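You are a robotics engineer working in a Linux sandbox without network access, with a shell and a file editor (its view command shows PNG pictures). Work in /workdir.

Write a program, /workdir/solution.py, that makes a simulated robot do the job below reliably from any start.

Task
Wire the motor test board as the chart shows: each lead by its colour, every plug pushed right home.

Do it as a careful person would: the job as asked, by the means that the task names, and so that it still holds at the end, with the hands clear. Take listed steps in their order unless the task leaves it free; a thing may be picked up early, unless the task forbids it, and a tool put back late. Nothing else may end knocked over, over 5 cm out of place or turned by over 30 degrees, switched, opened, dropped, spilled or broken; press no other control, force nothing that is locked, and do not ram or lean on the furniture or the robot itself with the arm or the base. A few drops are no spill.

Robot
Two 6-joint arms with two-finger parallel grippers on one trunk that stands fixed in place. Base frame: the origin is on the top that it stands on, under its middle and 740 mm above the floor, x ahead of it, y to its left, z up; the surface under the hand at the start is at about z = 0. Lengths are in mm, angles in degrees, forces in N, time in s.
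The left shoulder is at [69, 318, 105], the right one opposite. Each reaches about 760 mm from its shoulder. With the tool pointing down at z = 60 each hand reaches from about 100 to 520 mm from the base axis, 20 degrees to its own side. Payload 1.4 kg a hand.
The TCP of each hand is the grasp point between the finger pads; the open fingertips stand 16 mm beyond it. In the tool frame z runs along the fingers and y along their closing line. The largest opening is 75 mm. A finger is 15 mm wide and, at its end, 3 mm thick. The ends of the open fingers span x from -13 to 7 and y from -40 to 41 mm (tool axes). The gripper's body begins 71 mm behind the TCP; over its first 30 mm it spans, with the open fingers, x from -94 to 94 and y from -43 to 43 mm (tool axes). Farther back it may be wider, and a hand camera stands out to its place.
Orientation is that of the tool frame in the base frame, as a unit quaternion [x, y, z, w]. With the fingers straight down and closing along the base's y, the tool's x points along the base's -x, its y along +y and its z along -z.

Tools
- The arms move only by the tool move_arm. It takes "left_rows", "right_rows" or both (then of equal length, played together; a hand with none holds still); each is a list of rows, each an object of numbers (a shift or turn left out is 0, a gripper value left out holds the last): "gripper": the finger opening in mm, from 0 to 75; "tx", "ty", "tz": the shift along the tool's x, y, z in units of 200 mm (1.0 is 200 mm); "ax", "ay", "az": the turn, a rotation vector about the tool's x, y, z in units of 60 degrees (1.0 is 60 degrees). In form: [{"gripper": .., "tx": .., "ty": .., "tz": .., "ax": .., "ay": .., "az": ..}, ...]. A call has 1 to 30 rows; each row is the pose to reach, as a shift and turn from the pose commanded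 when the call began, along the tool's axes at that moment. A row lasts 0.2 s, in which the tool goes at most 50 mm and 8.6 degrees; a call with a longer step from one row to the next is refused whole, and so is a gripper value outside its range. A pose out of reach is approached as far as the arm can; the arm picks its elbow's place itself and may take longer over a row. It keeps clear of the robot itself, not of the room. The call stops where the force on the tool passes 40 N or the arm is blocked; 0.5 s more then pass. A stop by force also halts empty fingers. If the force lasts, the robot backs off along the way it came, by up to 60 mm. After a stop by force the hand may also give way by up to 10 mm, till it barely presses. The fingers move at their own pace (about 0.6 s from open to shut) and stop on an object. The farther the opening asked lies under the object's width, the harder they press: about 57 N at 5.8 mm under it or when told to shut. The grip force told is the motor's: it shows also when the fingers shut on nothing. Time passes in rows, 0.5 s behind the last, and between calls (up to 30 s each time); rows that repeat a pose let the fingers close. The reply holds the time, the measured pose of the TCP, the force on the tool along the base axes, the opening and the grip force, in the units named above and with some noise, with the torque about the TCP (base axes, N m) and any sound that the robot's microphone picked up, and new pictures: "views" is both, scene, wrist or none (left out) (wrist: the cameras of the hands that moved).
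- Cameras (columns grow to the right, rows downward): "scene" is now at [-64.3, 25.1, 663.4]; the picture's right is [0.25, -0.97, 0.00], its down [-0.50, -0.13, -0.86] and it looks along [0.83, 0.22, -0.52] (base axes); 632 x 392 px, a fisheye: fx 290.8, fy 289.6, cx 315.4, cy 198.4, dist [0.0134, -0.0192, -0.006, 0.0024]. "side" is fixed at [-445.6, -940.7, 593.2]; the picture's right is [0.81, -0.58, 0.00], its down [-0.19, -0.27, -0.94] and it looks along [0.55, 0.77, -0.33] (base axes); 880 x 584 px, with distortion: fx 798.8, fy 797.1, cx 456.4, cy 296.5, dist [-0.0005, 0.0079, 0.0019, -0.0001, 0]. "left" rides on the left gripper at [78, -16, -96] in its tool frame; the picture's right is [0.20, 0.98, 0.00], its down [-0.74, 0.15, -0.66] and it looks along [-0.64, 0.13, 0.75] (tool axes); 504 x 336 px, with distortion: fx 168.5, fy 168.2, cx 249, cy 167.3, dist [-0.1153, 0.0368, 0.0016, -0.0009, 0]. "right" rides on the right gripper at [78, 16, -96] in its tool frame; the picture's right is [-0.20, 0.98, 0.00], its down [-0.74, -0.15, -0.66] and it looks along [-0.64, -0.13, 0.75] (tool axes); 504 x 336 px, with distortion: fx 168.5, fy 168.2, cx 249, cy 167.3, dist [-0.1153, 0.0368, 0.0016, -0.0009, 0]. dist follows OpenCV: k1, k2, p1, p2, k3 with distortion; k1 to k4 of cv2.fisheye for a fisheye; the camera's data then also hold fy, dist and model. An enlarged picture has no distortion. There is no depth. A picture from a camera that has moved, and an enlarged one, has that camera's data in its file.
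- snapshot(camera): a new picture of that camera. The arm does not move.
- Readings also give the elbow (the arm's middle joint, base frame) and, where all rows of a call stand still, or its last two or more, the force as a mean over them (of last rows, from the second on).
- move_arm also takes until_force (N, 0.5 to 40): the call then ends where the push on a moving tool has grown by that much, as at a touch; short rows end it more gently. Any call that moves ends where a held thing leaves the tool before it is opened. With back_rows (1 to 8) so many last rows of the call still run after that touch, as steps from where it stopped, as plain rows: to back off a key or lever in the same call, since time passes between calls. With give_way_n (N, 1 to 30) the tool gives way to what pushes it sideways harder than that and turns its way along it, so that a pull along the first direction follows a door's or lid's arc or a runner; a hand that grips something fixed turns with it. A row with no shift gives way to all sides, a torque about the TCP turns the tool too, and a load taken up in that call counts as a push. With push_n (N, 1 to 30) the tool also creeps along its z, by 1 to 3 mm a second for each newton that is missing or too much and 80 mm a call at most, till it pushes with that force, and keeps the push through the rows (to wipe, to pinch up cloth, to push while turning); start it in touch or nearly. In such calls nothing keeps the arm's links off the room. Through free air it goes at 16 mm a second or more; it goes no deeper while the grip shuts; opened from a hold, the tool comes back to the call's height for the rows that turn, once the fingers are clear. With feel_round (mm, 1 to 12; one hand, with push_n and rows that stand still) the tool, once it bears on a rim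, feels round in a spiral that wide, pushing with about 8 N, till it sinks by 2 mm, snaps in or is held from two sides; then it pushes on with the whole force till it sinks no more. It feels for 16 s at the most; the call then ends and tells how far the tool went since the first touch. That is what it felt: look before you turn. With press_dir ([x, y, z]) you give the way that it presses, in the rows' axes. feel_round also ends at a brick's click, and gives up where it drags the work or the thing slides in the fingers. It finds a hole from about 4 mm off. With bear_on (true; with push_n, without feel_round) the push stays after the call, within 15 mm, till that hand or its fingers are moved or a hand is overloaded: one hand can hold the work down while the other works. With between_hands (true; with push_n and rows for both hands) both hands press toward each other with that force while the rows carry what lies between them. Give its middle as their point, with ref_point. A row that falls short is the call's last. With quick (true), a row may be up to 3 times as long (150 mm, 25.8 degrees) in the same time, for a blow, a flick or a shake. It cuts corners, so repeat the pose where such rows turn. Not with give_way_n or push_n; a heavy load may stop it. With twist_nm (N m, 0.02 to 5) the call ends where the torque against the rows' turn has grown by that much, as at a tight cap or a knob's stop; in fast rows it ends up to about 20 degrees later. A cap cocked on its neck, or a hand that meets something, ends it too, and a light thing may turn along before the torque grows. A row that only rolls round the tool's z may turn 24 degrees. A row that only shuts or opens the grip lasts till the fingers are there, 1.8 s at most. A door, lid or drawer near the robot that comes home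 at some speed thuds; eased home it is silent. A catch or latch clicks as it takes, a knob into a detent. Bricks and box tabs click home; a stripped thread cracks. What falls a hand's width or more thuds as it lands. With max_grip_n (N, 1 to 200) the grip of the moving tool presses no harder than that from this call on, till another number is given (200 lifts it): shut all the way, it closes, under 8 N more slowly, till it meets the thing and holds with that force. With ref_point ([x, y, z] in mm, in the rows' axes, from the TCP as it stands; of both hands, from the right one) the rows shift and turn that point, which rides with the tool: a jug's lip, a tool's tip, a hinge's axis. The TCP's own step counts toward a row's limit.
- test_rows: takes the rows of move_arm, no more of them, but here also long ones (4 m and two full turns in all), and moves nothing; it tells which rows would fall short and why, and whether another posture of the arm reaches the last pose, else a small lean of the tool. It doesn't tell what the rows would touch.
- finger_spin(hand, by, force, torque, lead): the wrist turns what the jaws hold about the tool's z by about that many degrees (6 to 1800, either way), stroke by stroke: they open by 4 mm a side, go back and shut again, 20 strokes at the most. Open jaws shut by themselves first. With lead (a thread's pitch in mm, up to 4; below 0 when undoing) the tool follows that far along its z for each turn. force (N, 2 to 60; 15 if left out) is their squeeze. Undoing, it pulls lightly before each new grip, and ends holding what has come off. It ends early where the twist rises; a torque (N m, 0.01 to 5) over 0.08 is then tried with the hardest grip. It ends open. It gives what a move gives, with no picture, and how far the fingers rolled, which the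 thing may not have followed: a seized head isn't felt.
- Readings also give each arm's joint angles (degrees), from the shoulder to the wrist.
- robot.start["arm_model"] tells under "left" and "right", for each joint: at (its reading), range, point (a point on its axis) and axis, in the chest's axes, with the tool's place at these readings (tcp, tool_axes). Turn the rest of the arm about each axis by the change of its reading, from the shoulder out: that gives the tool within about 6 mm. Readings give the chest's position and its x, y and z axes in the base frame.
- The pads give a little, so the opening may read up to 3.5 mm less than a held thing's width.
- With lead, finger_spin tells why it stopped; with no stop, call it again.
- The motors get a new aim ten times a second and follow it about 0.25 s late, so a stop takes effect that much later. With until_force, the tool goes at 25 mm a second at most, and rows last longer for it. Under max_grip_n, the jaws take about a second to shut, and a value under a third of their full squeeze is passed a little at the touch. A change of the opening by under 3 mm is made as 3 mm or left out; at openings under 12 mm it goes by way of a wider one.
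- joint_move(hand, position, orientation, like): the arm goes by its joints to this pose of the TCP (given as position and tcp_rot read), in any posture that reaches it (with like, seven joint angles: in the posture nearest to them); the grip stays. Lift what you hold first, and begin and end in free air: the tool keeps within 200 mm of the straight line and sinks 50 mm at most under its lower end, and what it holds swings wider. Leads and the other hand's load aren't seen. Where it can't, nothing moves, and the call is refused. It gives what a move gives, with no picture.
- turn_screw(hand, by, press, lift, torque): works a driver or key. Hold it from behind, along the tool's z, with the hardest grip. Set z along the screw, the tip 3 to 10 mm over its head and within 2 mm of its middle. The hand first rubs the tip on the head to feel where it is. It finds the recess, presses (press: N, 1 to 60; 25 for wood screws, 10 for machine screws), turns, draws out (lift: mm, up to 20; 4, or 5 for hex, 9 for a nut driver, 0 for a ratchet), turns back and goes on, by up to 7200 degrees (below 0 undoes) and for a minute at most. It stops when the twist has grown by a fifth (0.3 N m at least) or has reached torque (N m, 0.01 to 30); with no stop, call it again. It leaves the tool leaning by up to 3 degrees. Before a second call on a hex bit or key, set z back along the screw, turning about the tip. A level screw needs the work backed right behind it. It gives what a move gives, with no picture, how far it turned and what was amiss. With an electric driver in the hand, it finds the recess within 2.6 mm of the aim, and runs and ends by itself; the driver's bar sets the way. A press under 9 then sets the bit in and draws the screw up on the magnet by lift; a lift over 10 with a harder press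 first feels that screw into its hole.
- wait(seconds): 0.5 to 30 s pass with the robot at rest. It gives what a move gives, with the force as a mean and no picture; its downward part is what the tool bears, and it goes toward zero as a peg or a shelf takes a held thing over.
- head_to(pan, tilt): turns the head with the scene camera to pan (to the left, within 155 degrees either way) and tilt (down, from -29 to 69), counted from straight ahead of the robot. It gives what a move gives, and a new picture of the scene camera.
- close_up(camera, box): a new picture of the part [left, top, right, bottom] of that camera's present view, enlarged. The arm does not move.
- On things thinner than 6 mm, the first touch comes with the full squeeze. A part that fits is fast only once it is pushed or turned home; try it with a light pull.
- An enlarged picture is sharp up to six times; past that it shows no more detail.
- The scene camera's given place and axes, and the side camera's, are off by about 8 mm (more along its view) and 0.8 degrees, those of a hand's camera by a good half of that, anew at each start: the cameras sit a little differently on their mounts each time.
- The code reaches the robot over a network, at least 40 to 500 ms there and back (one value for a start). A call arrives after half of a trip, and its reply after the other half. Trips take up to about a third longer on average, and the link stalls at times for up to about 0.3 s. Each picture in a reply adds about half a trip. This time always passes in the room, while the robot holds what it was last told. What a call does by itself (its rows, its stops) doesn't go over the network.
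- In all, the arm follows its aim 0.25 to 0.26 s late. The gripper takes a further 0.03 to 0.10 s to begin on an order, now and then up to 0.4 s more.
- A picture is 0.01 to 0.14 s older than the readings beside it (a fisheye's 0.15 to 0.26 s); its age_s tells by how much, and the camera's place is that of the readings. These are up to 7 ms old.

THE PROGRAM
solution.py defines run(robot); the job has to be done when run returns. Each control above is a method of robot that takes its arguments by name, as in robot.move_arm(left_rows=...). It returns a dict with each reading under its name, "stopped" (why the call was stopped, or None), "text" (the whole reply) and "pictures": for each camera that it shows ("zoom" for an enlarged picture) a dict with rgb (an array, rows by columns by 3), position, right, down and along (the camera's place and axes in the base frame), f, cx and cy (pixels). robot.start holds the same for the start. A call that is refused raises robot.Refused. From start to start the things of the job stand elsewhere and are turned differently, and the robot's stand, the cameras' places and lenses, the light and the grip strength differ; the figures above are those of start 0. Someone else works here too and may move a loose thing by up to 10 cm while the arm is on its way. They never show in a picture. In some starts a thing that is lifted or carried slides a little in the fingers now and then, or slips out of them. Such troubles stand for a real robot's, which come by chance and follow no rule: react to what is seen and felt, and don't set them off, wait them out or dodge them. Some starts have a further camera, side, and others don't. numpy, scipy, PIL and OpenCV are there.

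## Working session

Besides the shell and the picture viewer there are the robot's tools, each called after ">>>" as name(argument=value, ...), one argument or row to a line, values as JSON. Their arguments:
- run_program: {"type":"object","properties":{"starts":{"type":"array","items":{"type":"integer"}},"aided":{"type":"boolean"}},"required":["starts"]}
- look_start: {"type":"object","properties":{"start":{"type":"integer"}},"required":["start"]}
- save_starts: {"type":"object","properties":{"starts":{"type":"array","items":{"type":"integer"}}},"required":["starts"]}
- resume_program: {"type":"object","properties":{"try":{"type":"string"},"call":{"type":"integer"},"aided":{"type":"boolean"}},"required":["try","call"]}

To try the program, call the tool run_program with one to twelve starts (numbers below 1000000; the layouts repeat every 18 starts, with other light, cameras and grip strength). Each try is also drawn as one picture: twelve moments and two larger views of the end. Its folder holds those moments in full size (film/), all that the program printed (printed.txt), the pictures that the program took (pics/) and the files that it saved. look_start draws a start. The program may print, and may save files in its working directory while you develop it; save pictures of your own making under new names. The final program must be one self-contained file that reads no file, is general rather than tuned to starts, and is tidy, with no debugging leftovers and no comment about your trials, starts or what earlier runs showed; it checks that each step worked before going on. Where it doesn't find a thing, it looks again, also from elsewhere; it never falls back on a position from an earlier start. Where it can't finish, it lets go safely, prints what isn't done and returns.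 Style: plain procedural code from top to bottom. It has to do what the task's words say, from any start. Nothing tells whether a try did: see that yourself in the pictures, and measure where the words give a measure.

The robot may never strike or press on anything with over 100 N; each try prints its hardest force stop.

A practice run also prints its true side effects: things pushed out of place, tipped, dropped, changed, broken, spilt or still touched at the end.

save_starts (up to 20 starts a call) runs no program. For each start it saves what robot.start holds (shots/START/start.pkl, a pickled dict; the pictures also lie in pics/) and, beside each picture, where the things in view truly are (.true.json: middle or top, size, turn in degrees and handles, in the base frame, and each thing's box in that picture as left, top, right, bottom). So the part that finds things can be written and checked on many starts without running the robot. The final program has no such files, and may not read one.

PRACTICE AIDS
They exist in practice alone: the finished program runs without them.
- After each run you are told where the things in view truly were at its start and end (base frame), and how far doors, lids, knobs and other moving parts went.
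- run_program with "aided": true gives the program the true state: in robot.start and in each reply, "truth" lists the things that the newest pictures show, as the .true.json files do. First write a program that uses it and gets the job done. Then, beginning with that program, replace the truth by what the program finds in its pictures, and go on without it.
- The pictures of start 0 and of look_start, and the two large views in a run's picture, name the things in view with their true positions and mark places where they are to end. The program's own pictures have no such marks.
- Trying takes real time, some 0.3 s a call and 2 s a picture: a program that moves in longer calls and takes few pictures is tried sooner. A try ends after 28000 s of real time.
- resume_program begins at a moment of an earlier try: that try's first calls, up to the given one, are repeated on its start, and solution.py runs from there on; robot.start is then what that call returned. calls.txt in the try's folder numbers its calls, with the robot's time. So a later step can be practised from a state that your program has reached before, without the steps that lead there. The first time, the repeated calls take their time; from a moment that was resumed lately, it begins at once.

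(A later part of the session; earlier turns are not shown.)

```bash
cd /workdir && cat src/p5_job.py src/p9_run.py
```

```text
# ---------------------------------------------------------------- picking

def grasp_pose(job, plug, tilt, roll=0, twist=0, along=GRIP_AT):
    """The tool's pose with its pads on a lying plug and its tips on what the plug lies on."""
    azimuth = heading(plug[1]) + 180 + twist
    rotation = turn(roll * direction(azimuth)) @ tool_rotation(azimuth, tilt)
    grip = plug[0] + along * plug[1]
    corners = grip + (list(itertools.product((-3, 5), (-4, 4), (16,))) - PAD) @ rotation.T
    floor = np.clip(ground(job, corners).max(), grip[2] - BODY_RADIUS, grip[2] - 3)
    return grip - rotation @ PAD + (floor - corners[:, 2].min()) * UP, rotation


def backed_off(pose, distance):
    return pose[0] + distance * unit(UP - pose[1][:, 2]), pose[1]


def can_stand(job, hand, pose, gap):
    """Whether the tool can come down to a pose."""
    above = backed_off(pose, 45)
    # A tool that leans to one side lands on its lower finger and sinks as it shuts.
    landed = (pose[0] + (gap / 2 - 2) * abs(pose[1][2, 1]) * UP, pose[1])
    return (slack(job, hand, pose) > 3 and slack(job, hand, above) > 1
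            and clear(job, hand, landed, gap, 10) and clear(job, hand, above, gap + 12, 10))


def grasp_choices(job, hand, plug):
    """(cost, pose, room between the fingers) of the grasps within reach.

    From a cost of 200 on, a grasp is only good for moving the plug.
    """
    for tilt, roll, twist, flip in itertools.product(range(-25, 46, 7), (0, 9, -9, 18, -18, 28, -28),
                                                     (0, 15, -15, 30, -30, 45, -45), (0, 180)):
        for along in (GRIP_AT, 4, 12, -13):
            pose = grasp_pose(job, plug, tilt, roll, twist + flip, along)
            if along == GRIP_AT and slack(job, hand, pose) < 2:
                break
            angle = held_angle((None, plug[1] @ pose[1]))
            usable = 0 < angle < 100 and abs(twist) <= 30 and along == GRIP_AT
            cost = roll ** 2 / 6 + 1.5 * abs(twist) + (tilt + 25 if usable else 200 + abs(tilt) + abs(along))
            cost += sum(150 if length(turn_between(pose[1], rotation)) < 20 else 80
                        for place, rotation in job["failed grasps"] if length(plug[0] - place) < 8)
            for gap, risk in ((28, 0), (22, 20), (16, 100), (9, 250)):
                yield cost + risk, pose, gap


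def plan_grasp(job, hand, plug, like=None):
    """The best of a hand's grasp choices that has room; rather one that is like a given pose."""
    def rank(choice):
        return choice[0] + (length(turn_between(like[1], choice[1][1])) if like else 0)

    for cost, pose, gap in sorted(grasp_choices(job, hand, plug), key=rank):
        if can_stand(job, hand, pose, gap):
            return cost, pose, gap
    return np.inf, None, None


def holds_plug(job, hand):
    return 7.5 < opening(job, hand) < 12


def holds_lead(job, hand):
    return 1.5 < opening(job, hand) < 12


def pick(job, hand, colour, plug, lift=45):
    """Take a plug off the table; returns the plug in the tool's frame."""
    _, pose, gap = plan_grasp(job, hand, plug)
    for _ in range(4):
        if pose is None:
            raise Trouble("the plug is out of reach")
        planned = pose
        travel(job, hand, backed_off(pose, 45), grip=40)
        settle(job, hand)
        found = find_plugs(job, look_from_hand(job, hand, ball(plug[0], 55)), colour, plug[0], 55)
        if not found:
            job["mistaken"].append(plug[0])
            raise Trouble("the plug is not where it seemed to be")
        plug, _ = min(found, key=lambda other: length(other[0][0] - plug[0]) - 60 * other[1])
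        _, pose, gap = plan_grasp(job, hand, plug, planned)
        if pose and length(pose[0] - planned[0]) < 15 and length(turn_between(pose[1], planned[1])) < 18:
            break
    else:
        raise Trouble("the plug does not show clearly")
    slide(job, hand, (pose[0] + 22 * UP, pose[1]), 15, grip=np.clip(gap - 2, 18, 24))
    come_down(job, hand, PAD, tool_point(pose, PAD), 1.3, 4)
    set_grip(job, hand, 0)
    position, rotation = true_pose(job, hand)
    if not holds_lead(job, hand):
        job["failed grasps"].append((plug[0], pose[1]))
        raise Trouble("the fingers did not close on the plug alone")
    job["held"] = (plug[0] - position) @ rotation * [1, 0, 1], unit(plug[1] @ rotation * [1, 0, 1])
    for name in filled_sockets(job, colour):
        job["tether"] = socket_place(job["board"], name) + 45 * UP
    slide(job, hand, backed_off(pose, lift), 15)
    return job["held"]


def let_go(job, hand):
    """Open the fingers a little and draw them off."""
    relax(job, hand)
    set_grip(job, hand, 26)
    job["tether"] = None
    slide(job, hand, backed_off(true_pose(job, hand), 55), 15)


# ---------------------------------------------------------------- standing a plug up

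def held_angle(held):
    return np.degrees(np.arctan2(held[1][0], held[1][2]))


def hinge(held):
    """The point that a held plug turns about between the pads."""
    return held[0] + HEEL * held[1]


def swung(held, angle):
    way = turn([0, angle, 0]) @ UP
    return hinge(held) - HEEL * way, way


def look_at_held(job, hand, held):
    """An enlarged picture of the held plug's front end, as a view in the tool's frame."""
    pose = true_pose(job, hand)
    return in_frame(look_from_hand(job, hand, ball(tool_point(pose, held[0] + SHOULDER * held[1]), 20)), pose)


def held_image(view, colour, held):
    """The three colours of a close picture of a held plug, and its tint."""
    light, body = cv2.GaussianBlur(np.log(view["rgb"] + 15), (0, 0), 1.2), tint(view, colour, held[0])[..., 0]
    if colour == "black":  # a pin in the shade is as neutral as the body, but not as dark
        body *= ramp(light[..., 1] - np.percentile(light[..., 1], 2), 0.65, 0.35)
    return np.dstack([light, body])


def front_score(view, image, middles, ways):
    """How well the edges and the tint in an image fit the shoulders and pins of plugs."""
    rays = unit(middles + SHOULDER * ways - view["place"])
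    sides = unit(np.cross(ways, rays))[:, None]
    forward = np.cross(rays[:, None], sides)
    away = (ways * rays).sum(-1)[:, None, None]
    squash = np.abs(away) + 0.02
    # A probe lies on a circle round the plug: (along the plug, radius, angle from straight ahead).
    probes = [(SHOULDER - 0.1, BODY_RADIUS - 0.1, angle) for angle in (12, 34, 46, 58)]
    probes += [(11, BODY_RADIUS, 90), (19.5, PIN_RADIUS, 90), (20.7, PIN_RADIUS, 90)]
    probes += [(PIN_END, 1.75, angle) for angle in (5, 18, 32, 45)]
    along, radius, angle = np.array([(a, r, side * b) for a, r, b in probes for side in (-1, 1)]).T[..., None]
    sine, cosine = np.sin(np.radians(angle)), np.cos(np.radians(angle))
    points = middles[:, None] + along * ways[:, None] + radius * (sine * sides + squash * cosine * forward)
    # A pin that points toward the camera hides the middle of the shoulder and shows its own foot.
    points[:, :2] += np.minimum(away, 0) * 8.2 * forward
    normals = 0.2 * unit(squash * sine * sides + cosine * forward)
    steps = sample(image, to_pixel(view, points - normals)) - sample(image, to_pixel(view, points + normals))
    edges = length(steps[..., :3])
    inside, outside = (sample(image, to_pixel(view, (points + out * normals)[:, :10]))[..., 3] for out in (-3, 3))
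    return (edges / (edges + 0.4)).mean(1) + (inside - outside) @ np.r_[0.05, 0.05, [0.015] * 8]


def fit_held(views, colour, held, slide_spread, angle_spread):
    """The held plug as the pictures show it, given what was expected and how surely; and how clear it is."""
    images = [held_image(view, colour, held) for view in views]

    def plugs(changes):
        along, across, aside, angle = changes.T[..., None]
        ways = direction(0, 90 - held_angle(held) - angle[:, 0])
        return hinge(held) + (along - HEEL) * ways + across * np.cross([0, 1, 0], ways) + aside * [0, 1, 0], ways

    def score(changes):
        fits = np.mean([front_score(view, image, *plugs(changes)) for view, image in zip(views, images)], 0)
        return fits - 0.015 * np.log1p((changes / [slide_spread, 1, 1, angle_spread]) ** 2).sum(1)

    angles = np.arange(-9, 112, 3) - held_angle(held)
    grid = np.array(list(itertools.product(np.arange(-16, 16, 0.35), (0,), np.arange(-3, 4) * 0.55, angles)))
    fits = [best_of(score, start, [0.3, 0.5, 0.2, 1.2], 6, 120) for start in grid[score(grid).argsort()[-8:]]]
    best, clearness = max(fits, key=lambda fit: fit[1])
    middles, ways = plugs(best[None])
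    return (middles[0], ways[0]), clearness


def swing_pose(held, wall, part):
    """The tool's pose when part (0 to 1) of the swing against a wall is done."""
    spot, normal = wall
    first_tilt = max(HELD_ANGLE, held_angle(held) - 55)
    rotation = tool_rotation(heading(normal), first_tilt + min(part, 1) * (HELD_ANGLE - first_tilt))
    lean = (held_angle(held) - first_tilt) * (1 - part)
    heel = spot + PIN_RADIUS * normal + SWING_ARM * direction(heading(normal), 90 - lean) - lean / 25 * UP
    return heel - rotation @ hinge(held), rotation


def swing(job, hand, held, wall):
    """Hold the plug lightly and draw its pin against a wall until the plug stands upright."""
    def out(pose):
        return (tool_point(pose, hinge(held)) - wall[0]) @ wall[1] - PIN_RADIUS

    position, rotation = swing_pose(held, wall, 0)
    start = (position + 4 * wall[1], rotation)
    travel(job, hand, (start[0] + 18 * UP, rotation))
    come_down(job, hand, PAD, tool_point(start, PAD), 1.8, 0)
    set_grip(job, hand, 0, LIGHT_GRIP)
    parts = np.linspace(1, 0, 21)
    outs = [out(swing_pose(held, wall, part)) for part in parts]
    for _ in range(12):
        left = out(true_pose(job, hand))
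        if left < 2.5:
            break
        position, rotation = pose = swing_pose(held, wall, min(np.interp(left, outs, parts) + 0.08, 1))
        press_on(job, hand, (position + (max(left - 7, -2) - out(pose)) * wall[1], rotation))
    set_grip(job, hand, 0)
    slide(job, hand, (true_pose(job, hand)[0] + 6 * wall[1] + 24 * UP, rotation), 12)


def firmly_held(job, hand, held):
    x, _, z = hinge(held)
    return holds_plug(job, hand) and -12 < x < 4 and -1 < z < 14.5 and 2 < held_angle(held) < 106


def find_wall(job, hand, held, sockets):
    """A spot on a block's side, near the sockets, where a hand can swing its plug: (spot, normal)."""
    walls = []
    for x0, x1, y0, y1, _ in BLOCKS:
        walls += [((x, y), azimuth) for x, azimuth in ((x0, 180), (x1, 0)) for y in np.arange(y0 + 14, y1 - 13, 12)]
        walls += [((x, y), azimuth) for y, azimuth in ((y0, -90), (y1, 90)) for x in np.arange(x0 + 14, x1 - 13, 10)]
    middle = np.mean([SOCKETS[name] for name in sockets], 0)
    for place, azimuth in sorted(walls, key=lambda wall: length(wall[0] - middle)):
        wall = (from_board(job["board"], at_height(place, TOP - 9)), direction(azimuth + job["board"][2]))
        if ground(job, wall[0] + 28 * wall[1]) < TOP and all(
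                can_stand(job, hand, swing_pose(held, wall, part), 24) for part in (0, 0.5, 1)):
            return wall
    return None


def stand_up(job, hand, held, colour):
    """Bring the held plug in line with the fingers; returns it and the view that shows it so."""
    sockets, expected = job["wiring"][colour], held
    wall = find_wall(job, hand, held, sockets)
    rotation = swing_pose(held, wall, 0)[1]
    travel(job, hand, (at_height(wall[0], TOP + 16) - rotation @ pin_end(held), rotation))
    track_board(job)
    for swings_left in range(3, -1, -1):
        view = look_at_held(job, hand, expected)
        held, clearness = fit_held([view], colour, expected, 3, 8)
        job["held"] = held
        if clearness < 0.3 or not firmly_held(job, hand, held):
            raise Trouble("the plug has slipped in the fingers")
        if held_angle(held) < HELD_ANGLE + 12 and way_in(job, hand, held, empty_sockets(job, colour)[0]) is not None:
            return held, view
        wall = find_wall(job, hand, held, sockets)
        if wall is None or not swings_left or held_angle(held) < HELD_ANGLE + 4:
            break
        swing(job, hand, held, wall)
        expected = swung(held, HELD_ANGLE + 4)
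    raise Trouble("the plug cannot be stood up")


# ---------------------------------------------------------------- plugging in

def pin_end(plug):
    return plug[0] + PIN_END * plug[1]


def upright_pose(held, azimuth, place):
    """The tool's pose that holds the plug upright with the end of its pin at a place."""
    rotation = tool_rotation(azimuth, held_angle(held))
    return place - rotation @ pin_end(held), rotation


def way_in(job, hand, held, name):
    """An azimuth at which a hand can push its plug into a socket, or None."""
    socket = socket_place(job["board"], name)
    outward = np.clip(heading(socket - ARM_BASE[hand]), -60, 60)
    job = dict(job, seated=set(job["seated"]) - {name})
    for azimuth in outward + np.array([0, 20, -20, 40, -40, 60, -60, 80, -80]):
        if can_stand(job, hand, upright_pose(held, azimuth, socket - 9 * UP), 26):
            return azimuth
    return None


def usual_hold():
    return swung((PAD - GRIP_AT * direction(0), direction(0)), HELD_ANGLE)


def takers(job, name):
    """The hands that can push a plug into a socket, rather those that have reach to spare."""
    for angles in ((12, 28), (18, 28), (25,)):
        hands = [hand for hand in HANDS
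                 if all(way_in(job, hand, swung(usual_hold(), angle), name) is not None for angle in angles)]
        if hands:
            break
    return sorted(hands, key=lambda hand: reach_of(hand, socket_place(job["board"], name)))


def sunk(job, hand, held):
    """How far the pin's end is below the sockets' tops."""
    return TOP - tool_point(true_pose(job, hand), pin_end(held))[2]


def touch_and_look(job, hand, held, colour, view, socket, azimuth, side):
    """Rest the pin beside a socket; returns the held plug and the socket's place as they show there."""
    beside = socket + 2 * direction(azimuth) + 10.5 * side * direction(azimuth + 90)
    travel(job, hand, upright_pose(held, azimuth, beside + 12 * UP))
    come_down(job, hand, pin_end(held), beside, 2, 7)
    close = look_at_held(job, hand, held)
    held, _ = fit_held([close, view], colour, held, 2, 3)
    pose = true_pose(job, hand)
    ray = unit(pin_end(held) - close["place"])
    depth_error = sunk(job, hand, held) / (pose[1] @ ray)[2]
    if abs(depth_error) > 10 or not firmly_held(job, hand, held):
        raise Trouble("the plug has slipped in the fingers")
    seen, clearness = socket_near(out_of_frame(close, pose), socket)
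    return (held[0] + depth_error * ray, held[1]), seen if clearness > 0.3 else socket


def push_home(job, hand, held, azimuth, place):
    """Push down on a pin that rests at a place, and once more after it snaps in; returns whether it is home."""
    job["sounds"].clear()
    home = motor_angles(job, hand, upright_pose(held, azimuth, place - 9 * UP))
    with contextlib.suppress(Trouble):
        for force in (8, 17, 22, 26, 29):
            snapped = bool(job["sounds"])
            drive(job, hand, [pushing(hand, home, pin_end(held), -force * UP)], step=10)
            if snapped and force > 20 or sunk(job, hand, held) < 3:
                break
    drive(job, hand, [pushing(hand, home, pin_end(held), -3 * UP)], step=15)
    relax(job, hand)
    return job["sounds"][-1:] == ["snap"] and sunk(job, hand, held) > 6


def plug_in(job, hand, held, colour, view, name):
    """Set the pin on a socket, and around it if it does not drop in there, and push the plug home."""
    azimuth = way_in(job, hand, held, name)
    around = level_grid((-4, -4), (4.1, 4.1), 0.5, 0).reshape(-1, 3)
    for side in (1, -1, 1):
        plug, socket = touch_and_look(job, hand, held, colour, view, socket_place(job["board"], name), azimuth,
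                                      side * (np.sign(azimuth) or 1))
        chances = np.exp(-length(around) ** 2 / 5)
        for _ in range(4):
            aim = socket + around[((length(around[:, None] - around) < 1.6) @ chances).argmax()]
            slide(job, hand, upright_pose(plug, azimuth, aim + 7 * UP), 12)
            come_down(job, hand, pin_end(plug), aim, 0.7, 8)
            landed = at_height(tool_point(true_pose(job, hand), pin_end(plug)), TOP)
            if sunk(job, hand, plug) > 0.5 and push_home(job, hand, plug, azimuth, landed):
                return
            chances *= ramp(length(socket + around - landed), 0.5, 2) + 0.1
    raise Trouble(f"the plug does not go into socket {name}")


def pull_out(job, hand, name):
    """Take a plug out of its socket again; returns the plug in the tool's frame."""
    middle, way = swung(usual_hold(), 25)
    socket, azimuth = socket_place(job["board"], name), way_in(job, hand, (middle, way), name)
    if azimuth is None:
        raise Trouble(f"socket {name} is out of reach")
    held = job["held"] = (middle + [1, 0, -5], way)
    position, rotation = pose = upright_pose(held, azimuth, socket - 8.5 * UP)
    travel(job, hand, (position + 14 * UP - 28 * direction(azimuth), rotation), grip=30)
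    slide(job, hand, (position + 8 * UP, rotation), 10)
    come_down(job, hand, PAD, tool_point(pose, PAD), 1.3, 0)
    set_grip(job, hand, 0)
    if not holds_plug(job, hand):
        raise Trouble(f"the fingers did not close on the plug in socket {name}")
    job["sounds"].clear()
    joints = read_joints(job, hand)
    for force in (7, 11, 14, 17, 20, 24):
        drive(job, hand, [pushing(hand, joints, pin_end(held), force * UP)], step=10)
        if "pop" in job["sounds"] or sunk(job, hand, held) < -8:
            del job["seated"][name]
            slide(job, hand, (position + 40 * UP, rotation), 15)
            return held
    let_go(job, hand)
    raise Trouble(f"the plug does not come out of socket {name}")


# ---------------------------------------------------------------- laying plugs down

def flat_room(job, plug, step=1):
    """How much empty ground, level within a step, lies all round a plug, up to 50 mm."""
    radii = np.arange(5, 55, 5)
    points = plug[0] + radii[:, None, None] * at_height(circle(16), 0)
    level = np.abs(ground(job, points) + BODY_RADIUS - plug[0][2]) < step
    return 5 * np.cumprod((level & (room_around(job, points + 30 * UP) > 14)).all(1)).sum()


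def lying_at(job, place, azimuth):
    return at_height(place, ground(job, place) + BODY_RADIUS), direction(azimuth)


def handiness(job, hand, plug):
    """A quick guess at the cost of a hand's grasp on a plug that comes to lie about like this."""
    for tilt in (-25, -15, -5, 5):
        poses = [backed_off(grasp_pose(job, plug, tilt, 0, twist), 45) for twist in (-12, 12)]
        if all(slack(job, hand, pose) > 4 for pose in poses) and clear(job, hand, grasp_pose(job, plug, tilt), 22, 25):
            return tilt + 25
    return 200


def spots_near(job, name):
    """Ways for a plug to lie while the other end of its lead is in a socket."""
    socket = socket_place(job["board"], name)
    spots = [lying_at(job, socket + distance * direction(azimuth), azimuth)
             for distance in (165, 150, 180, 135, 195) for azimuth in range(0, 360, 8)]
    return [spot for spot in spots if spot[0][2] < TOP and flat_room(job, spot) >= 20]


def hanging_pose(job, hand, place, height):
    """A pose of the tool at that height from which the lead's other plug hangs over a place."""
    outward = at_height(place - ARM_BASE[hand], 0)
    place = at_height(ARM_BASE[hand], 0) + max(length(outward) - HANG_OUT, NEAREST) * unit(outward)
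    return true_pose(job, hand, raised(job, hand, (place, tool_rotation(heading(outward), 30)), height))


def trail(job, hand, socket, next_hands, earlier):
    """The direction from a socket in which a lead's loose plug is easy to take, wherever it comes to rest."""
    def cost(azimuth):
        spots = [lying_at(job, socket + distance * direction(azimuth), azimuth) for distance in (135, 155, 180, 215)]
        cramped = reach_of(hand, spots[-1][0]) < NEAREST + 15
        awkward = min(sum(handiness(job, each, spot) for spot in spots[:3]) for each in next_hands or HANDS)
        roomy = sum((spot[0][2] < TOP) * np.sqrt(flat_room(job, spot, 13)) for spot in spots)
        tried = sum(length(spots[1][0] - place) < 50 for place in earlier)
        return 300 * cramped + awkward - 20 * roomy + 120 * tried

    return direction(min(range(0, 360, 6), key=cost))


def lay_other_plug(job, hand, colour, sockets):
    """Lift the whole lead, set its hanging plug down and trail it toward the first socket."""
    socket = socket_place(job["board"], sockets[0])
    way = trail(job, hand, socket, takers(job, sockets[1]), job["trails"].setdefault(colour, []))
    job["trails"][colour].append(socket + 150 * way)
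    job["last seen"][colour] = [socket + 150 * way]
    travel(job, hand, hanging_pose(job, hand, socket + 225 * way, CARRY_HEIGHT), CARRY_HEIGHT, HANG_DOWN)
    if not holds_plug(job, hand):
        raise Trouble("the plug has slipped out of the fingers")
    move(job, hand, [hanging_pose(job, hand, socket + distance * way, HANG_DOWN - down)
                     for distance, down in ((225, -50), (225, 0), (190, 35), (140, 60), (90, 70))], step=22)


def put_down(job, hand, held, colour, taker):
    """Lay the held plug down where the taker can get a good grasp on it."""
    tethers = filled_sockets(job, colour)
    places = [(x, y, 0) for x in range(-100, 101, 50) for y in (-250, 250, -320, 320)] + [(-190, 0, 0)]
    spots = spots_near(job, tethers[0]) if tethers else [
        lying_at(job, place, azimuth) for place in from_board(job["board"], places) for azimuth in range(0, 360, 30)]
    forward, here = np.sign(held[1][0]), true_pose(job, hand)[0]
    tilt = np.clip(held_angle(held) - 90 * forward, -25, 35)
    for spot in sorted(spots, key=lambda spot: (handiness(job, taker, spot) - 2 * flat_room(job, spot)
                                                + 0.05 * length(spot[0] - here))):
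        for lean in (0, 12, -12, 24):
            position, rotation = grasp_pose(job, spot, tilt + lean, 0, 90 - 90 * forward)
            lowest = tool_point((position, rotation), pin_end(held))[2]
            pose = (position + max(3, spot[0][2] - lowest) * UP, rotation)
            if can_stand(job, hand, pose, 26):
                travel(job, hand, pose)
                let_go(job, hand)
                job["last seen"][colour] = [spot[0]]
                return
    raise Trouble("there is nowhere to put the plug down")



# ---------------------------------------------------------------- the job

def empty_sockets(job, colour):
    """The sockets that a lead has yet to go into, the outer one first."""
    return sorted(set(job["wiring"][colour]) - set(job["seated"]), key=lambda name: -length(SOCKETS[name]))


def filled_sockets(job, colour):
    return [name for name in job["wiring"][colour] if name in job["seated"]]


def look_for(job, colour, place, size):
    """The loose plugs of a colour that the head sees round a place, each with how clear it is."""
    place = at_height(place, 0)
    tethers = [socket_place(job["board"], name) for name in filled_sockets(job, colour)]
    found = [(plug, quality) for plug, quality in find_plugs(job, look_from_head(job, place, size), colour, place, size + 30)
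             if all(length(plug[0] - other) > 12 for other in job["mistaken"])
             and all(length(plug[0] - tether) < 280 for tether in tethers)]
    if size <= 150:
        return found
    closer = []
    for (middle, _), _ in found[:3]:
        if all(quality < 0.7 for _, quality in closer):
            closer += look_for(job, colour, middle, 150)
    return closer


def locate(job, colour):
    """The loose plugs of a colour; the head looks where they last were, then all over, round the arms."""
    x, y, _ = job["board"]
    tethers = [socket_place(job["board"], name) for name in filled_sockets(job, colour)]
    wide = tethers or [(450, y + 440), (220, y + 450), (480, y - 420), (x, y), (200, y - 420)]
    looks = [(place, 150, stance) for place in job["last seen"].get(colour, []) for stance in STANCES]
    looks += [(place, 330, stance) for stance in STANCES[:3 - len(tethers)] for place in wide]
    found, done = [], []
    for place, size, stance in looks:
        if any(place is other for other in done):
            continue
        hand = "left" if place[1] > 0 else "right"
        park(job, other_hand(hand))
        park(job, hand, stance)
        found += look_for(job, colour, place, size)
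        if size <= 150 and in_sight(job, {"place": job["eye"]}, ball(at_height(place, 0), 50)).all():
            done.append(place)
        enough = 0.5 if size <= 150 and colour in HUES else 0 if place is wide[-1] else 0.7
        if any(quality > enough for _, quality in found):
            found.sort(key=lambda fit: -fit[1])
            job["last seen"][colour] = [found[0][0][0]]
            return [plug for plug, quality in found[:2 - len(tethers)] if quality > 0.65 * found[0][1]]
    job["mistaken"].clear()
    return []


def take_plug(job, colour, stuck):
    """Get a plug of a lead into a hand: a loose one or, to lay the lead afresh, the one that is plugged in."""
    hands, filled = takers(job, empty_sockets(job, colour)[0]), filled_sockets(job, colour)
    choices = [(plan_grasp(job, hand, plug)[0], hand, plug)
               for plug in ([] if filled and stuck else locate(job, colour)) for hand in HANDS]
    choices = [choice for choice in choices if choice[0] < (400 if filled else np.inf)]
    if choices:
        _, hand, plug = min(choices, key=lambda choice: choice[0] + 200 * (choice[1] not in hands))
    elif filled and takers(job, filled[0]):
        hand = takers(job, filled[0])[0]
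    else:
        raise Trouble("no loose plug is in sight and within reach")
    park(job, other_hand(hand))
    job["busy"] = hand
    return hand, pick(job, hand, colour, plug) if choices else pull_out(job, hand, filled[0])


def next_plug(job, colour, stuck):
    """Put a plug into the first of its lead's empty sockets, or else move it to where that can be done."""
    hand, held = take_plug(job, colour, stuck)
    sockets = empty_sockets(job, colour)
    hands = takers(job, sockets[0]) or [hand]
    if not (hand in hands and firmly_held(job, hand, held) and find_wall(job, hand, held, job["wiring"][colour])):
        put_down(job, hand, held, colour, hand if hand in hands else hands[0])
        return
    if len(sockets) == 2:
        lay_other_plug(job, hand, colour, sockets)
    held, view = stand_up(job, hand, held, colour)
    plug_in(job, hand, held, colour, view, sockets[0])
    job["seated"][sockets[0]] = colour
    job["tries"] = 0
    let_go(job, hand)


def free_hand(job, colour):
    """After a mishap, put down whatever the busy hand holds and draw it off."""
    hand = job["busy"]
    job["last seen"][colour] = [true_pose(job, hand)[0], *job["last seen"].get(colour, [])[:1]]
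    with contextlib.suppress(Trouble):
        if holds_lead(job, hand):
            set_grip(job, hand, 0)
            put_down(job, hand, job["held"], colour, hand)
            return
    with contextlib.suppress(Trouble):
        let_go(job, hand)


def wire(job, colour):
    """Plug in both ends of a lead, trying again after each mishap."""
    job["tries"] = 0
    for _ in range(14):
        try:
            if not empty_sockets(job, colour):
                return
            inspect(job)
            job["tries"] += 1
            next_plug(job, colour, job["tries"] % 5 == 0)
        except Trouble as trouble:
            print(f"{colour} lead: {trouble}")
            free_hand(job, colour)


def new_job(robot):
    job = {"robot": robot, "reply": robot.start, "whole": robot.start["pictures"], "sounds": [],
           "seated": {}, "last seen": {}, "trails": {}, "mistaken": [], "failed grasps": [],
           "busy": "left", "held": usual_hold(), "tether": None,
           "wiring": {}, "chart": None, "walls": [], "heaps": np.zeros((200, 400))}
    job["eye"] = as_view(job["whole"]["scene"])["place"]
    job["command"] = {hand: read_joints(job, hand) for hand in HANDS}
    job["camera"] = {hand: in_frame(as_view(job["whole"][hand]), read_pose(job, hand)) for hand in HANDS}
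    return job


def prepare(job):
    """Find the board, read the chart and calibrate; returns whether all that worked."""
    cameras = ("scene",) + HANDS
    job.update(offset=dict.fromkeys(HANDS, np.zeros(6)), shift=dict.fromkeys(HANDS, np.zeros(3)),
               mount=dict.fromkeys(cameras, np.zeros(6)), balance={camera: np.ones(3) for camera in cameras})
    try:
        find_board(job)
        for hand in HANDS:
            park(job, hand)
            anchor(job, hand)
        survey(job)
        calibrate(job)
        survey(job)
        remember_board(job)
    except Trouble as trouble:
        print(f"Getting ready: {trouble}")
        return False
    return True


def lead_order(job):
    """Far sockets before near ones, and inner before outer."""
    first = {colour: SOCKETS[names[0]] for colour, names in job["wiring"].items()}
    return sorted(first, key=lambda colour: (-first[colour][0], abs(first[colour][1])))


def run(robot):
    job = new_job(robot)
    if not any(prepare(job) for _ in range(3)):
        print("Not done: no lead is plugged in.")
        return
    for _ in range(3):
        for colour in lead_order(job):
            wire(job, colour)
        with contextlib.suppress(Trouble):
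            inspect(job)
        missing = [f"{colour} into {name}" for colour in job["wiring"] for name in empty_sockets(job, colour)]
        if not missing:
            print("The board is wired as the chart shows.")
            return
    print("Not done: " + ", ".join(missing) + ".")
```

```bash
cd /workdir && cat src/p4_see.py src/p6_cloth.py
```

```text
# ---------------------------------------------------------------- chart and room

def hue_saturation_value(rgb):
    return np.moveaxis(cv2.cvtColor(np.float32(rgb) + 1, cv2.COLOR_RGB2HSV), -1, 0)


def four_corners(points):
    """Corners of a four-sided patch of pixels, clockwise from its top left."""
    hull = cv2.convexHull(np.float32(points))
    corners = cv2.approxPolyN(hull, 4).reshape(4, 2)
    return corners[np.argsort(heading((corners - corners.mean(0)).T))]


def colour_name(rgb, paper):
    hue, saturation, value = hue_saturation_value([[rgb / paper * 200]]).ravel()
    if saturation > 0.45 and value > 65:
        return min(HUES, key=lambda name: abs(wrap(hue - HUES[name])))
    return "black" if value < 90 else "white" if value > 206 else None


def read_chart(job, view):
    """The two sockets of each colour and the foot of the sheet, or None if the picture does not tell."""
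    hue, saturation, value = hue_saturation_value(cv2.GaussianBlur(view["rgb"], (0, 0), 0.7))
    green = (np.abs(hue - 115) < 35) & (saturation > 0.12) & (saturation < 0.4) & (value > 50)
    green = ndimage.binary_opening(green, np.ones((3, 3)))
    labels, count = ndimage.label(ndimage.binary_dilation(green, iterations=6))
    near, far, right, left, _ = BLOCKS[0]
    drawn = np.float32([[far, left], [far, right], [near, right], [near, left]])
    for label in range(1, count + 1):
        pixels = np.argwhere(green & (labels == label))[:, ::-1]
        if len(pixels) < 1200 or length(to_board(job["board"], on_level(view, pixels.mean(0), TOP))) < 120:
            continue
        plan = cv2.getPerspectiveTransform(drawn, four_corners(pixels))

        def colour_at(spots):
            return np.median(sample(view["rgb"], cv2.perspectiveTransform(spots[None], plan)[0]), 0)

        paper = colour_at(np.array([[x, y] for x in (-30, 10, 50) for y in (-160, 135, 160)], float))
        wiring = {}
        for name, spot in SOCKETS.items():
            wiring.setdefault(colour_name(colour_at(spot + 2.5 * circle(12)), paper), []).append(name)
        if None not in wiring and all(len(ends) == 2 for ends in wiring.values()):
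            return wiring, on_level(view, cv2.perspectiveTransform(SHEET[None, 2:], plan)[0], 0)
    return None


def find_chart(job):
    """Read the wiring off the chart and note the chart as something to keep clear of."""
    for y, radius in ((-140, 270), (-140, 200), (0, 400), (200, 300), (-400, 300)):
        reading = read_chart(job, look_from_head(job, from_board(job["board"], [260, y, 140]), radius))
        if reading:
            job["wiring"], foot = reading
            x, y, _ = to_board(job["board"], foot).T
            job["chart"] = (job["board"], (x.mean(), x.mean() + 200, y.min(), y.max(), 340))
            return
    raise Trouble("the chart cannot be read")


def table_edge(view, azimuth, nearest):
    """The clearest long step from dark table to light wall in about that direction: (normal, distance)."""
    light = np.log(cv2.GaussianBlur(view["rgb"][..., 2], (0, 0), 1) + 8)
    distances, best = np.arange(nearest, nearest + 700, 4.0), (-np.inf, None, None)
    for normal in direction(azimuth + np.arange(-8, 8.1, 0.5)):
        points = distances[:, None, None] * normal + np.arange(-1000, 1000, 10)[:, None] * np.cross(UP, normal)
        step = sample(light, to_pixel(view, points + 14 * normal)) - sample(light, to_pixel(view, points - 8 * normal))
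        votes = ((ramp(step, 0.15, 0.5) - ramp(step, -0.15, -0.5)) * in_picture(view, points, 5)).sum(1)
        if votes.max() > best[0]:
            best = (votes.max(), normal, distances[votes.argmax()])
    return best[1:]


def note_heaps(job, view):
    """Enter wide, strongly coloured things such as cloths in the map of heights (5 mm cells)."""
    grid = level_grid((-100, -1000), (900, 1000), 5, 0)
    hue, saturation, _ = hue_saturation_value(sample(view["rgb"], to_pixel(view, grid)))
    heap = ndimage.binary_opening((saturation > 0.58) & in_picture(view, grid), iterations=3)
    heap = ndimage.binary_fill_holes(ndimage.binary_closing(heap, iterations=3))
    job["heaps"] = np.maximum(job["heaps"], np.minimum(7 * ndimage.distance_transform_edt(heap), 130))


def heap_height(job, points):
    return ndimage.map_coordinates(job["heaps"], np.moveaxis((points[..., :2] + [100, 1000]) / 5, -1, 0), order=1)


def ground(job, points):
    """Height of the table, the board or a block under each point."""
    x, y, _ = np.moveaxis(to_board(job["board"], at_height(points, 0))[..., None], -2, 0)
    x0, x1, y0, y1, top = np.array([PLATE, *BLOCKS, *MOTORS]).T
    return (top * ((x > x0) & (x < x1) & (y > y0) & (y < y1))).max(-1)


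def outside_boxes(frame, boxes, points):
    """How far each point is from the nearest of some boxes, which stand in a frame like the board's."""
    x0, x1, y0, y1, top = np.array(boxes).T
    x, y, z = np.moveaxis(to_board(frame, points)[..., None], -2, 0)
    return np.max([x0 - x, x - x1, y0 - y, y - y1, z - top], 0).min(-1)


def room_around(job, points):
    """How far each point is from the table and everything known to stand on or around it."""
    plugs = [(x - 7, x + 7, y - 7, y + 7, TOP + 45) for x, y in map(SOCKETS.get, job["seated"])]
    gaps = [outside_boxes(job["board"], [PLATE, *BLOCKS, *MOTORS, *plugs], points)]
    if job["chart"]:
        gaps.append(outside_boxes(job["chart"][0], job["chart"][1:], points))
    gaps.append(points[..., 2] - heap_height(job, points))
    gaps += [distance - points @ normal for normal, distance in job["walls"]]
    gaps += [np.maximum(length(points[..., :2] - base[:2]) - 60, points[..., 2] - 170) for base in ARM_BASE.values()]
    gaps.append(length(points[..., :2]) - 60)
    return np.min(gaps, 0)


def gripper_points(hand, gap):
    """Points on the fingers, the housing and the camera, in the tool's frame."""
    fingers = [(x, side * min(gap / 2 + 3 + 30 * part, 47), 16 - 88 * part)
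               for part in (0, 0.07, 0.14, 0.2, 0.35, 0.5, 0.65, 0.8, 1) for side in (-1, 1)
               for x in np.linspace(7, -4 - 86 * part, 6)]
    housing = itertools.product((-88, -44, 0), (-42, 0, 42), (-75, -130, -200))
    camera = itertools.product((74, 102), MIRROR[hand] * np.array([0, 15, 30]), (-96, -124))
    bracket = itertools.product((20, 40, 58), (-15, 0, 15), (-92,))
    return np.array([*fingers, *housing, *camera, *bracket], float)


def clear(job, hand, pose, gap, margin):
    """Whether the gripper keeps a margin at a pose; toward the fingertips the margin shrinks to nothing."""
    outline = gripper_points(hand, gap)
    points = pose[0] + outline @ pose[1].T
    upper_arm = np.linspace(*chain(hand, joints_of(hand, pose))[1][1:3], 8)
    room = np.minimum(room_around(job, points), length(points[:, None] - upper_arm).min(1) - 42)
    return reach_of(hand, pose[0]) > 135 and (room > np.minimum(margin, 0.38 * (16 - outline[:, 2])) - 1.5).all()


def find_heaps(job):
    """Map the heaps on both sides of the board; returns the view to the left."""
    x, y, _ = job["board"]
    job["heaps"] = np.zeros_like(job["heaps"])
    for place in ([x + 80, y - 420, 0], [x + 130, y + 400, 0]):
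        view = look_from_head(job, np.array(place), 380)
        note_heaps(job, view)
    return view


def survey(job):
    """Find what the arms have to keep clear of: the chart, the walls and any heaps on the table."""
    find_chart(job)
    view = find_heaps(job)
    job["walls"] = [table_edge(view, 90, job["board"][1] + 400), table_edge(view, 0, job["board"][0] + 300)]


# ---------------------------------------------------------------- travelling

def raised(job, hand, pose, height, reach=None):
    """Motor angles above a pose, or moved in or out to a reach; the tool leans outward if it has to."""
    outward, z = unit(at_height(pose[0] - ARM_BASE[hand], 0)), max(height, pose[0][2])
    reach, lean = max(reach or reach_of(hand, pose[0]), min(NEAREST, 90 + 0.7 * z)), 0
    for _ in range(60):
        place = at_height(ARM_BASE[hand] + reach * outward, z)
        joints = motor_angles(job, hand, (place, turn(lean * np.cross(outward, UP)) @ pose[1]))
        if joints[3] > JOINT_MAX[3] - 1:
            lean += 3
        elif joints[2] < JOINT_MIN[2]:
            reach -= 10
        else:
            break
    return np.clip(joints, JOINT_MIN, JOINT_MAX)


def travel_height(job, start, end):
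    """A short way is taken directly; a long one above the board, or above the arches of the leads on it."""
    if length((end - start)[:2]) < 70:
        return 0
    way = np.linspace(start, end, 20)[:, :2]
    return 190 if any(length(way - socket_place(job["board"], name)[:2]).min() < 150 for name in job["seated"]) else 130


def on_tether(job, route):
    """A route drawn in so far that the held lead stays slack, if its other end is plugged in."""
    if job["tether"] is None:
        return route
    ways = np.array([position for position, _ in route]) - job["tether"]
    reach = np.maximum(np.linspace(*length(ways[[0, -1]]), len(ways)), SLACK_LEAD)
    ways *= np.minimum(reach / length(ways), 1)[:, None]
    return [(job["tether"] + way, rotation) for way, (_, rotation) in zip(ways, route)]


def travel(job, hand, pose, height=None, hanging=0, **options):
    """Go to a pose through free air: up, round whatever is in the way of the hand or its load, and down."""
    start, gap, routes = true_pose(job, hand), opening(job, hand), []
    height = height or max(travel_height(job, start[0], pose[0]), start[0][2], pose[0][2])
    unavoidable = 2.0 * sum(not clear(job, hand, end, gap, 25) for end in (start, pose))
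    for first, last in ((None, None), (None, 380), (380, None), (240, 240), (300, 300), (380, 380)):
        stops = [raised(job, hand, end, height, reach)
                 for end, reach in ((start, None), (start, first), (pose, last), (pose, None))]
        across = [true_pose(job, hand, stops[0])]
        for here, there in zip(stops, stops[1:]):
            count = int(np.ceil(np.abs((there - here) / JOINT_STEP).max()))
            across += [true_pose(job, hand, joints) for joints in np.linspace(here, there, count + 1)[1:]]
        route = on_tether(job, line(start, across[0], 40) + across[1:] + line(across[-1], pose, 40))
        faults = sum(1 + 5 * (not clear(job, hand, each, gap, 3)) for each in route
                     if not clear(job, hand, each, gap, 25))
        if hanging:
            faults += 0.1 * (room_around(job, np.array([each[0] for each in across]) - hanging * UP) < 70).sum()
        routes.append((faults + 0.05 * len(route), route))
        if faults <= unavoidable:
            break
    move(job, hand, min(routes, key=lambda route: route[0])[1], step=49, **options)


def park(job, hand, stance=STANCES[0]):
    azimuth, radius = -MIRROR[hand] * stance[0], stance[1]
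    pose = (at_height(ARM_BASE[hand] + radius * direction(azimuth), 160), tool_rotation(azimuth, 10))
    if length(true_pose(job, hand)[0] - pose[0]) > 40:
        travel(job, hand, pose)


# ---------------------------------------------------------------- finding plugs

def tint(view, colour, near):
    """How much each pixel looks like the body of a plug of that colour, and like a pin (both 0 to 1)."""
    rgb = cv2.GaussianBlur(view["rgb"], (0, 0), 0.6)
    hue, saturation, value = hue_saturation_value(rgb)
    cell = max(1.0, 2 * view["lens"][0, 0] / length(near - view["place"]))
    coarse = cv2.resize(np.uint8(np.minimum(rgb, 255)), None, fx=1 / cell, fy=1 / cell, interpolation=cv2.INTER_AREA)
    wide = cv2.morphologyEx(coarse.max(2), cv2.MORPH_OPEN, cv2.getStructuringElement(cv2.MORPH_ELLIPSE, (11, 11)))
    lighter = value / (cv2.resize(np.maximum(cv2.medianBlur(coarse.max(2), 25), wide), value.shape[::-1]) + 1.0)
    if colour in HUES:
        width, least = {"red": (16, 0.4), "yellow": (17, 0.57), "green": (35, 0.3), "blue": (25, 0.38)}[colour]
        body = (ramp(np.abs(wrap(hue - HUES[colour])), width, width - 7)
                * ramp(saturation, least, least + 0.17) * ramp(value, 12, 30))
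    elif colour == "white":
        body = ramp(lighter, 1.1, 1.5) * ramp(saturation, 0.24, 0.14)
    else:
        # Black is neutral, whereas the table is brownish and the board bluish, in the shade too.
        warmth = cv2.GaussianBlur(np.log((rgb[..., 0] + 3) / (rgb[..., 2] + 3)), (0, 0), 0.6)
        warmth -= np.median(np.r_[TABLE_WARMTH, warmth[np.abs(warmth - TABLE_WARMTH) < 0.13]]) - TABLE_WARMTH
        body = ramp(np.abs(warmth - 0.02), 0.16, 0.07) * ramp(saturation, 0.3, 0.2) * ramp(lighter, 1.5, 1.1)
    glint = ramp(lighter, 1.15, 1.8) * ramp(saturation, 0.28, 0.16)
    glint = cv2.dilate(np.float32(glint), np.ones((int(cell) | 1,) * 2, np.uint8))
    return np.dstack([np.float32(body), cv2.GaussianBlur(glint, (0, 0), cell / 3)])


def outline_score(view, image, middles, ways, edge):
    """How well a tint fills the outlines of plugs, probed edge mm to either side, and glints at their pins."""
    rays = unit(middles - view["place"])
    sides = unit(np.cross(ways, rays))
    forward = np.cross(rays, sides)
    bulge = forward * np.abs((ways * rays).sum(-1, keepdims=True))
    # A probe is (along the plug, to its side, round its end, straight on).
    inner = [(-7, 0, 0, 0), (0, 0, 0, 0), (7, 0, 0, 0), (-24, 0, 0, 0)]
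    outer = [(0, -11, 0, 0), (0, 11, 0, 0), (PIN_END, 0, 0, 6), (PIN_END, 0, 0, 3)]
    for side in (-1, 1):
        for along in (-21.5, -19, -9, -5, -1, 3, 7, 11):
            radius = np.interp(along, PLUG_ALONG, PLUG_RADIUS)
            inner.append((along, side * max(radius - edge, 0), 0, 0))
            outer.append((along, side * (radius + edge), 0, 0))
        for along, out, end in ((SHOULDER, 3.6, 1), (SHOULDER, 4.6, 1), (-12.5, 4.8, -1)):
            rim = end * np.sqrt(BODY_RADIUS ** 2 - out ** 2)
            inner.append((along, side * (out - edge / 2), rim, -end * edge))
            outer.append((along, side * (out + edge / 2), rim, end * edge))
    pin = [(19, 0, 0, 0), (21, 0, 0, 0), (20, -8, 0, 0), (20, 8, 0, 0), (PIN_END, 0, 0, 6)]
    points = middles[:, None] + np.array(inner + outer + pin) @ np.stack([ways, sides, bulge, forward], 1)
    body, glint = np.moveaxis(sample(image, to_pixel(view, points)), -1, 0)
    filled = (body * in_picture(view, points))[:, :len(inner)].mean(1) - body[:, len(inner):-len(pin)].mean(1)
    return filled * (0.6 + 0.5 * (glint[:, -5:-3].mean(1) - glint[:, -3:].mean(1)))


def in_sight(job, view, points):
    """Whether no arm, seated plug or chart stands between a camera and each point."""
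    things = [(socket_place(job["board"], name) + z * UP, 9 * (name in job["seated"]))
              for name in SOCKETS for z in (5, 15, 25, 35)]
    for hand in HANDS:
        pose = true_pose(job, hand)
        if length(pose[0] - view["place"]) < 160:
            continue
        joints = np.vstack([at_height(ARM_BASE[hand], 0), chain(hand, read_joints(job, hand))[1][1:5], pose[0]])
        for ends, radii in zip(zip(joints, joints[1:]), ((70, 55), (46, 50), (50, 35), (35, 35), (55, 25))):
            things += zip(np.linspace(*ends, 10), np.linspace(*radii, 10))
    middles, radii = map(np.array, zip(*things))
    misses = length(np.cross(unit(points - view["place"])[:, None], middles - view["place"]))
    frame, (front, _, right, left, _) = job["chart"]
    eye, spots = to_board(frame, view["place"]), to_board(frame, points)
    crossing = eye[1] + (spots[:, 1] - eye[1]) * (front - eye[0]) / np.maximum(spots[:, 0] - eye[0], 1)
    return (misses > radii).all(1) & ~((spots[:, 0] > front + 15) & (crossing > right + 15) & (crossing < left - 15))


def best_of(score, start, spread, rounds=9, count=200):
    """Parameters near start with the highest score, by narrowing random search."""
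    random = np.random.default_rng(0)
    best, spread = np.array(start, float), np.array(spread, float)
    for _ in range(rounds):
        trials = best + spread * random.normal(size=(count, len(best))) * (random.random((count, len(best))) < 0.6)
        trials[0] = best
        scores = score(trials)
        best, spread = trials[scores.argmax()], spread * 0.72
    return best, scores.max()


def lying_plugs(job, parameters):
    """Plugs from rows of (x, y, azimuth, elevation), each resting on what is under it."""
    ways = direction(parameters[:, 2], parameters[:, 3])
    along = np.array([-22.5, -17, -11, -5, 1, 7, 13.5, 18, 22.5])
    under = ground(job, parameters[:, None, :2] + along[:, None] * ways[:, None, :2])
    rest = (under + np.interp(along, PLUG_ALONG, PLUG_RADIUS) - along * ways[:, 2:]).max(1)
    return np.c_[parameters[:, :2], rest], ways


def fit_lying_plug(job, view, image, start, edges):
    """Refine a lying plug in a tint; where the picture leaves a choice, it lies low, and not with its pin up."""
    spread = np.array([4, 4, 10, 10.0])
    for edge in edges:
        def score(parameters):
            middles, ways = lying_plugs(job, parameters)
            odd = 0.008 * (middles[:, 2] - ground(job, middles)) + np.maximum(-0.04 * ways[:, 2], 0.3 * ways[:, 2])
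            return outline_score(view, image, middles, ways, edge) - odd

        start, _ = best_of(score, start, spread)
        spread /= 2.5
    middles, ways = lying_plugs(job, start[None])
    return (middles[0], ways[0]), outline_score(view, image, middles, ways, edges[-1])[0]


def find_plugs(job, view, colour, near, radius):
    """The loose plugs of a colour that a picture shows around a place, the clearest first."""
    image = tint(view, colour, near)
    grid = level_grid(near - radius, near + radius, 2, 0)
    grid[..., 2] = ground(job, grid) + BODY_RADIUS
    plan = sample(image, to_pixel(view, grid))[..., 0] * in_picture(view, grid)
    blob = cv2.GaussianBlur(plan, (0, 0), 2) - 0.7 * cv2.GaussianBlur(plan, (0, 0), 8)
    peaks = (blob == ndimage.maximum_filter(blob, 5)) & (blob > 0.33)
    peaks[peaks] = (room_around(job, grid[peaks] + 40 * UP) > 0) & in_sight(job, view, grid[peaks])
    fine = np.clip(1.4 * length(near - view["place"]) / view["lens"][0, 0], 0.8, 1.8)
    found = []
    for spot in grid[peaks][np.argsort(-blob[peaks])[:40]]:
        trials = np.array([[*(spot + shift * direction(azimuth))[:2], azimuth, 0]
                           for azimuth in range(0, 360, 10) for shift in (-7, -2, 3)])
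        scores = outline_score(view, image, at_height(trials, spot[2]), direction(trials[:, 2]), 2.5)
        if scores.max() > 0.25:
            start = trials[scores.argmax()]
            fits = [fit_lying_plug(job, view, image, start + [0, 0, flip, 0], (2.2, fine)) for flip in (0, 180)]
            found.append(max(fits, key=lambda fit: fit[1]))
    plugs = []
    for plug, quality in sorted(found, key=lambda fit: -fit[1]):
        # Edges and lettering can look like a black or white plug.
        doubtful = colour not in HUES and outside_boxes(job["board"], BLOCKS + MOTORS, at_height(plug[0], 0)) < 12
        least = (0.52 if colour == "white" else 0.4) + 0.11 * doubtful
        if quality > least and all(length(plug[0] - other[0]) > 14 for other, _ in plugs):
            plugs.append((plug, quality))
    return plugs


# ---------------------------------------------------------------- watching the board

def look_at_board(job):
    """The head's view of the board, and an image of it in which shade counts for less than colour."""
    view = look_from_head(job, from_board(job["board"], [20, 0, TOP]), 250)
    image = cv2.GaussianBlur(np.log(view["rgb"] + 15), (0, 0), 1.2)
    return view, image - np.float32(0.6) * image.mean(2, keepdims=True)


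def remember_board(job):
    """Note what the board looks like, point by point, and what shows where plugs will stand."""
    view, image = look_at_board(job)
    points = level_grid((PLATE[0] - 9, PLATE[2] - 9), (PLATE[1] + 9, PLATE[3] + 9), 4, 0).reshape(-1, 3)
    points += np.random.default_rng(0).uniform(-2, 2, points.shape)
    points[:, 2] = ground(job, from_board(job["board"], points))
    job["looks"] = points, sample(image, to_pixel(view, from_board(job["board"], points)))
    job["empty looks"] = {name: above_socket(job, view, image, name) for name in SOCKETS}


def above_socket(job, view, image, name):
    return sample(image, to_pixel(view, socket_place(job["board"], name) + np.arange(0, 24, 1.5)[:, None] * UP))


def track_board(job):
    """Follow the board if it has been shifted; returns the head's view and image of it."""
    view, image = look_at_board(job)
    board = job["board"]
    for every, spread, rounds, count in ((13, [60, 60, 10], 11, 200), (1, [1.5, 1.5, 0.5], 6, 50)):
        points, colours = (each[::every] for each in job["looks"])

        def likeness(boards):
            seen = sample(image, to_pixel(view, np.array([from_board(each, points) for each in boards])))
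            return 1 - ramp(length(seen - colours), 0, 0.25).mean(1)

        board, _ = best_of(likeness, board, spread, rounds, count)
    before, after = likeness([job["board"], board])
    if after > max(before + 0.01, 0.3) and length((board - job["board"]) * [1, 1, 2]) > 1.5:
        job["board"] = board
    return view, image


def inspect(job):
    """With the hands out of the way, see where the board is and whether a plug has come out again."""
    for hand in HANDS:
        park(job, hand)
    view, image = track_board(job)
    for name, colour in list(job["seated"].items()):
        if np.median(length(above_socket(job, view, image, name) - job["empty looks"][name])) < 0.07:
            print(f"{colour} lead: the plug has come out of socket {name}")
            del job["seated"][name]


# ---------------------------------------------------------------- a lead caught in a cloth

def find_snag(job, plugs):
    """Where a lead runs into a cloth close behind one of its two plugs, or None."""
    behind = [middle - distance * unit(at_height(way, 0)) for distance in range(25, 76, 5) for middle, way in plugs]
    covered = [place for place in behind if heap_height(job, place[None])[0] > 0]
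    return at_height(covered[0], 0) if covered and len(plugs) == 2 else None


def draw_out(job, hand, colour, plug):
    """Draw a plug along the table until it is within the other hand's reach."""
    pick(job, hand, colour, plug, 14)
    position, rotation = true_pose(job, hand)
    inward = heading(ARM_BASE[other_hand(hand)] - position)
    way = direction(inward + np.clip(wrap(heading(plug[1]) - inward), -22, 22))
    for _ in range(24):
        if reach_of(other_hand(hand), position) > FARTHEST:
            position = position + 10 * way
    move(job, hand, line(true_pose(job, hand), (position, rotation)) + [(position - 10 * UP, rotation)], step=12)
    let_go(job, hand)
    job["last seen"][colour] = [position]


def pull_free(job, hand, colour, plug, snag):
    """Pull a lead out of a cloth while the other hand holds the cloth down beside the snag."""
    holder, tip = other_hand(hand), np.array([1.0, 0, 16])
    outward = unit(at_height(plug[1], 0))
    beside = unit(np.cross(UP, outward) * (np.cross(UP, outward) @ (snag - plug[0])))
    spot = snag - 35 * outward + 25 * beside
    rotation = tool_rotation(heading(spot - ARM_BASE[holder]), 14)
    pick(job, hand, colour, plug, 14)
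    travel(job, holder, (spot + 60 * UP - rotation @ tip, rotation), grip=12)
    try:
        come_down(job, holder, tip, spot, 3, 4)
        drive(job, holder, [pushing(holder, read_joints(job, holder), tip, -20 * UP)], step=8)
        position, rotation = true_pose(job, hand)
        way = direction(heading(ARM_BASE[hand] - snag), 25)
        slide(job, hand, (snag + 260 * way, rotation), 20)
        for distance in range(280, 401, 15):
            slide(job, hand, (snag + distance * way, rotation), 20)
    finally:
        relax(job, hand)
        relax(job, holder)
        slide(job, holder, backed_off(true_pose(job, holder), 70), 15)
        park(job, holder)
```

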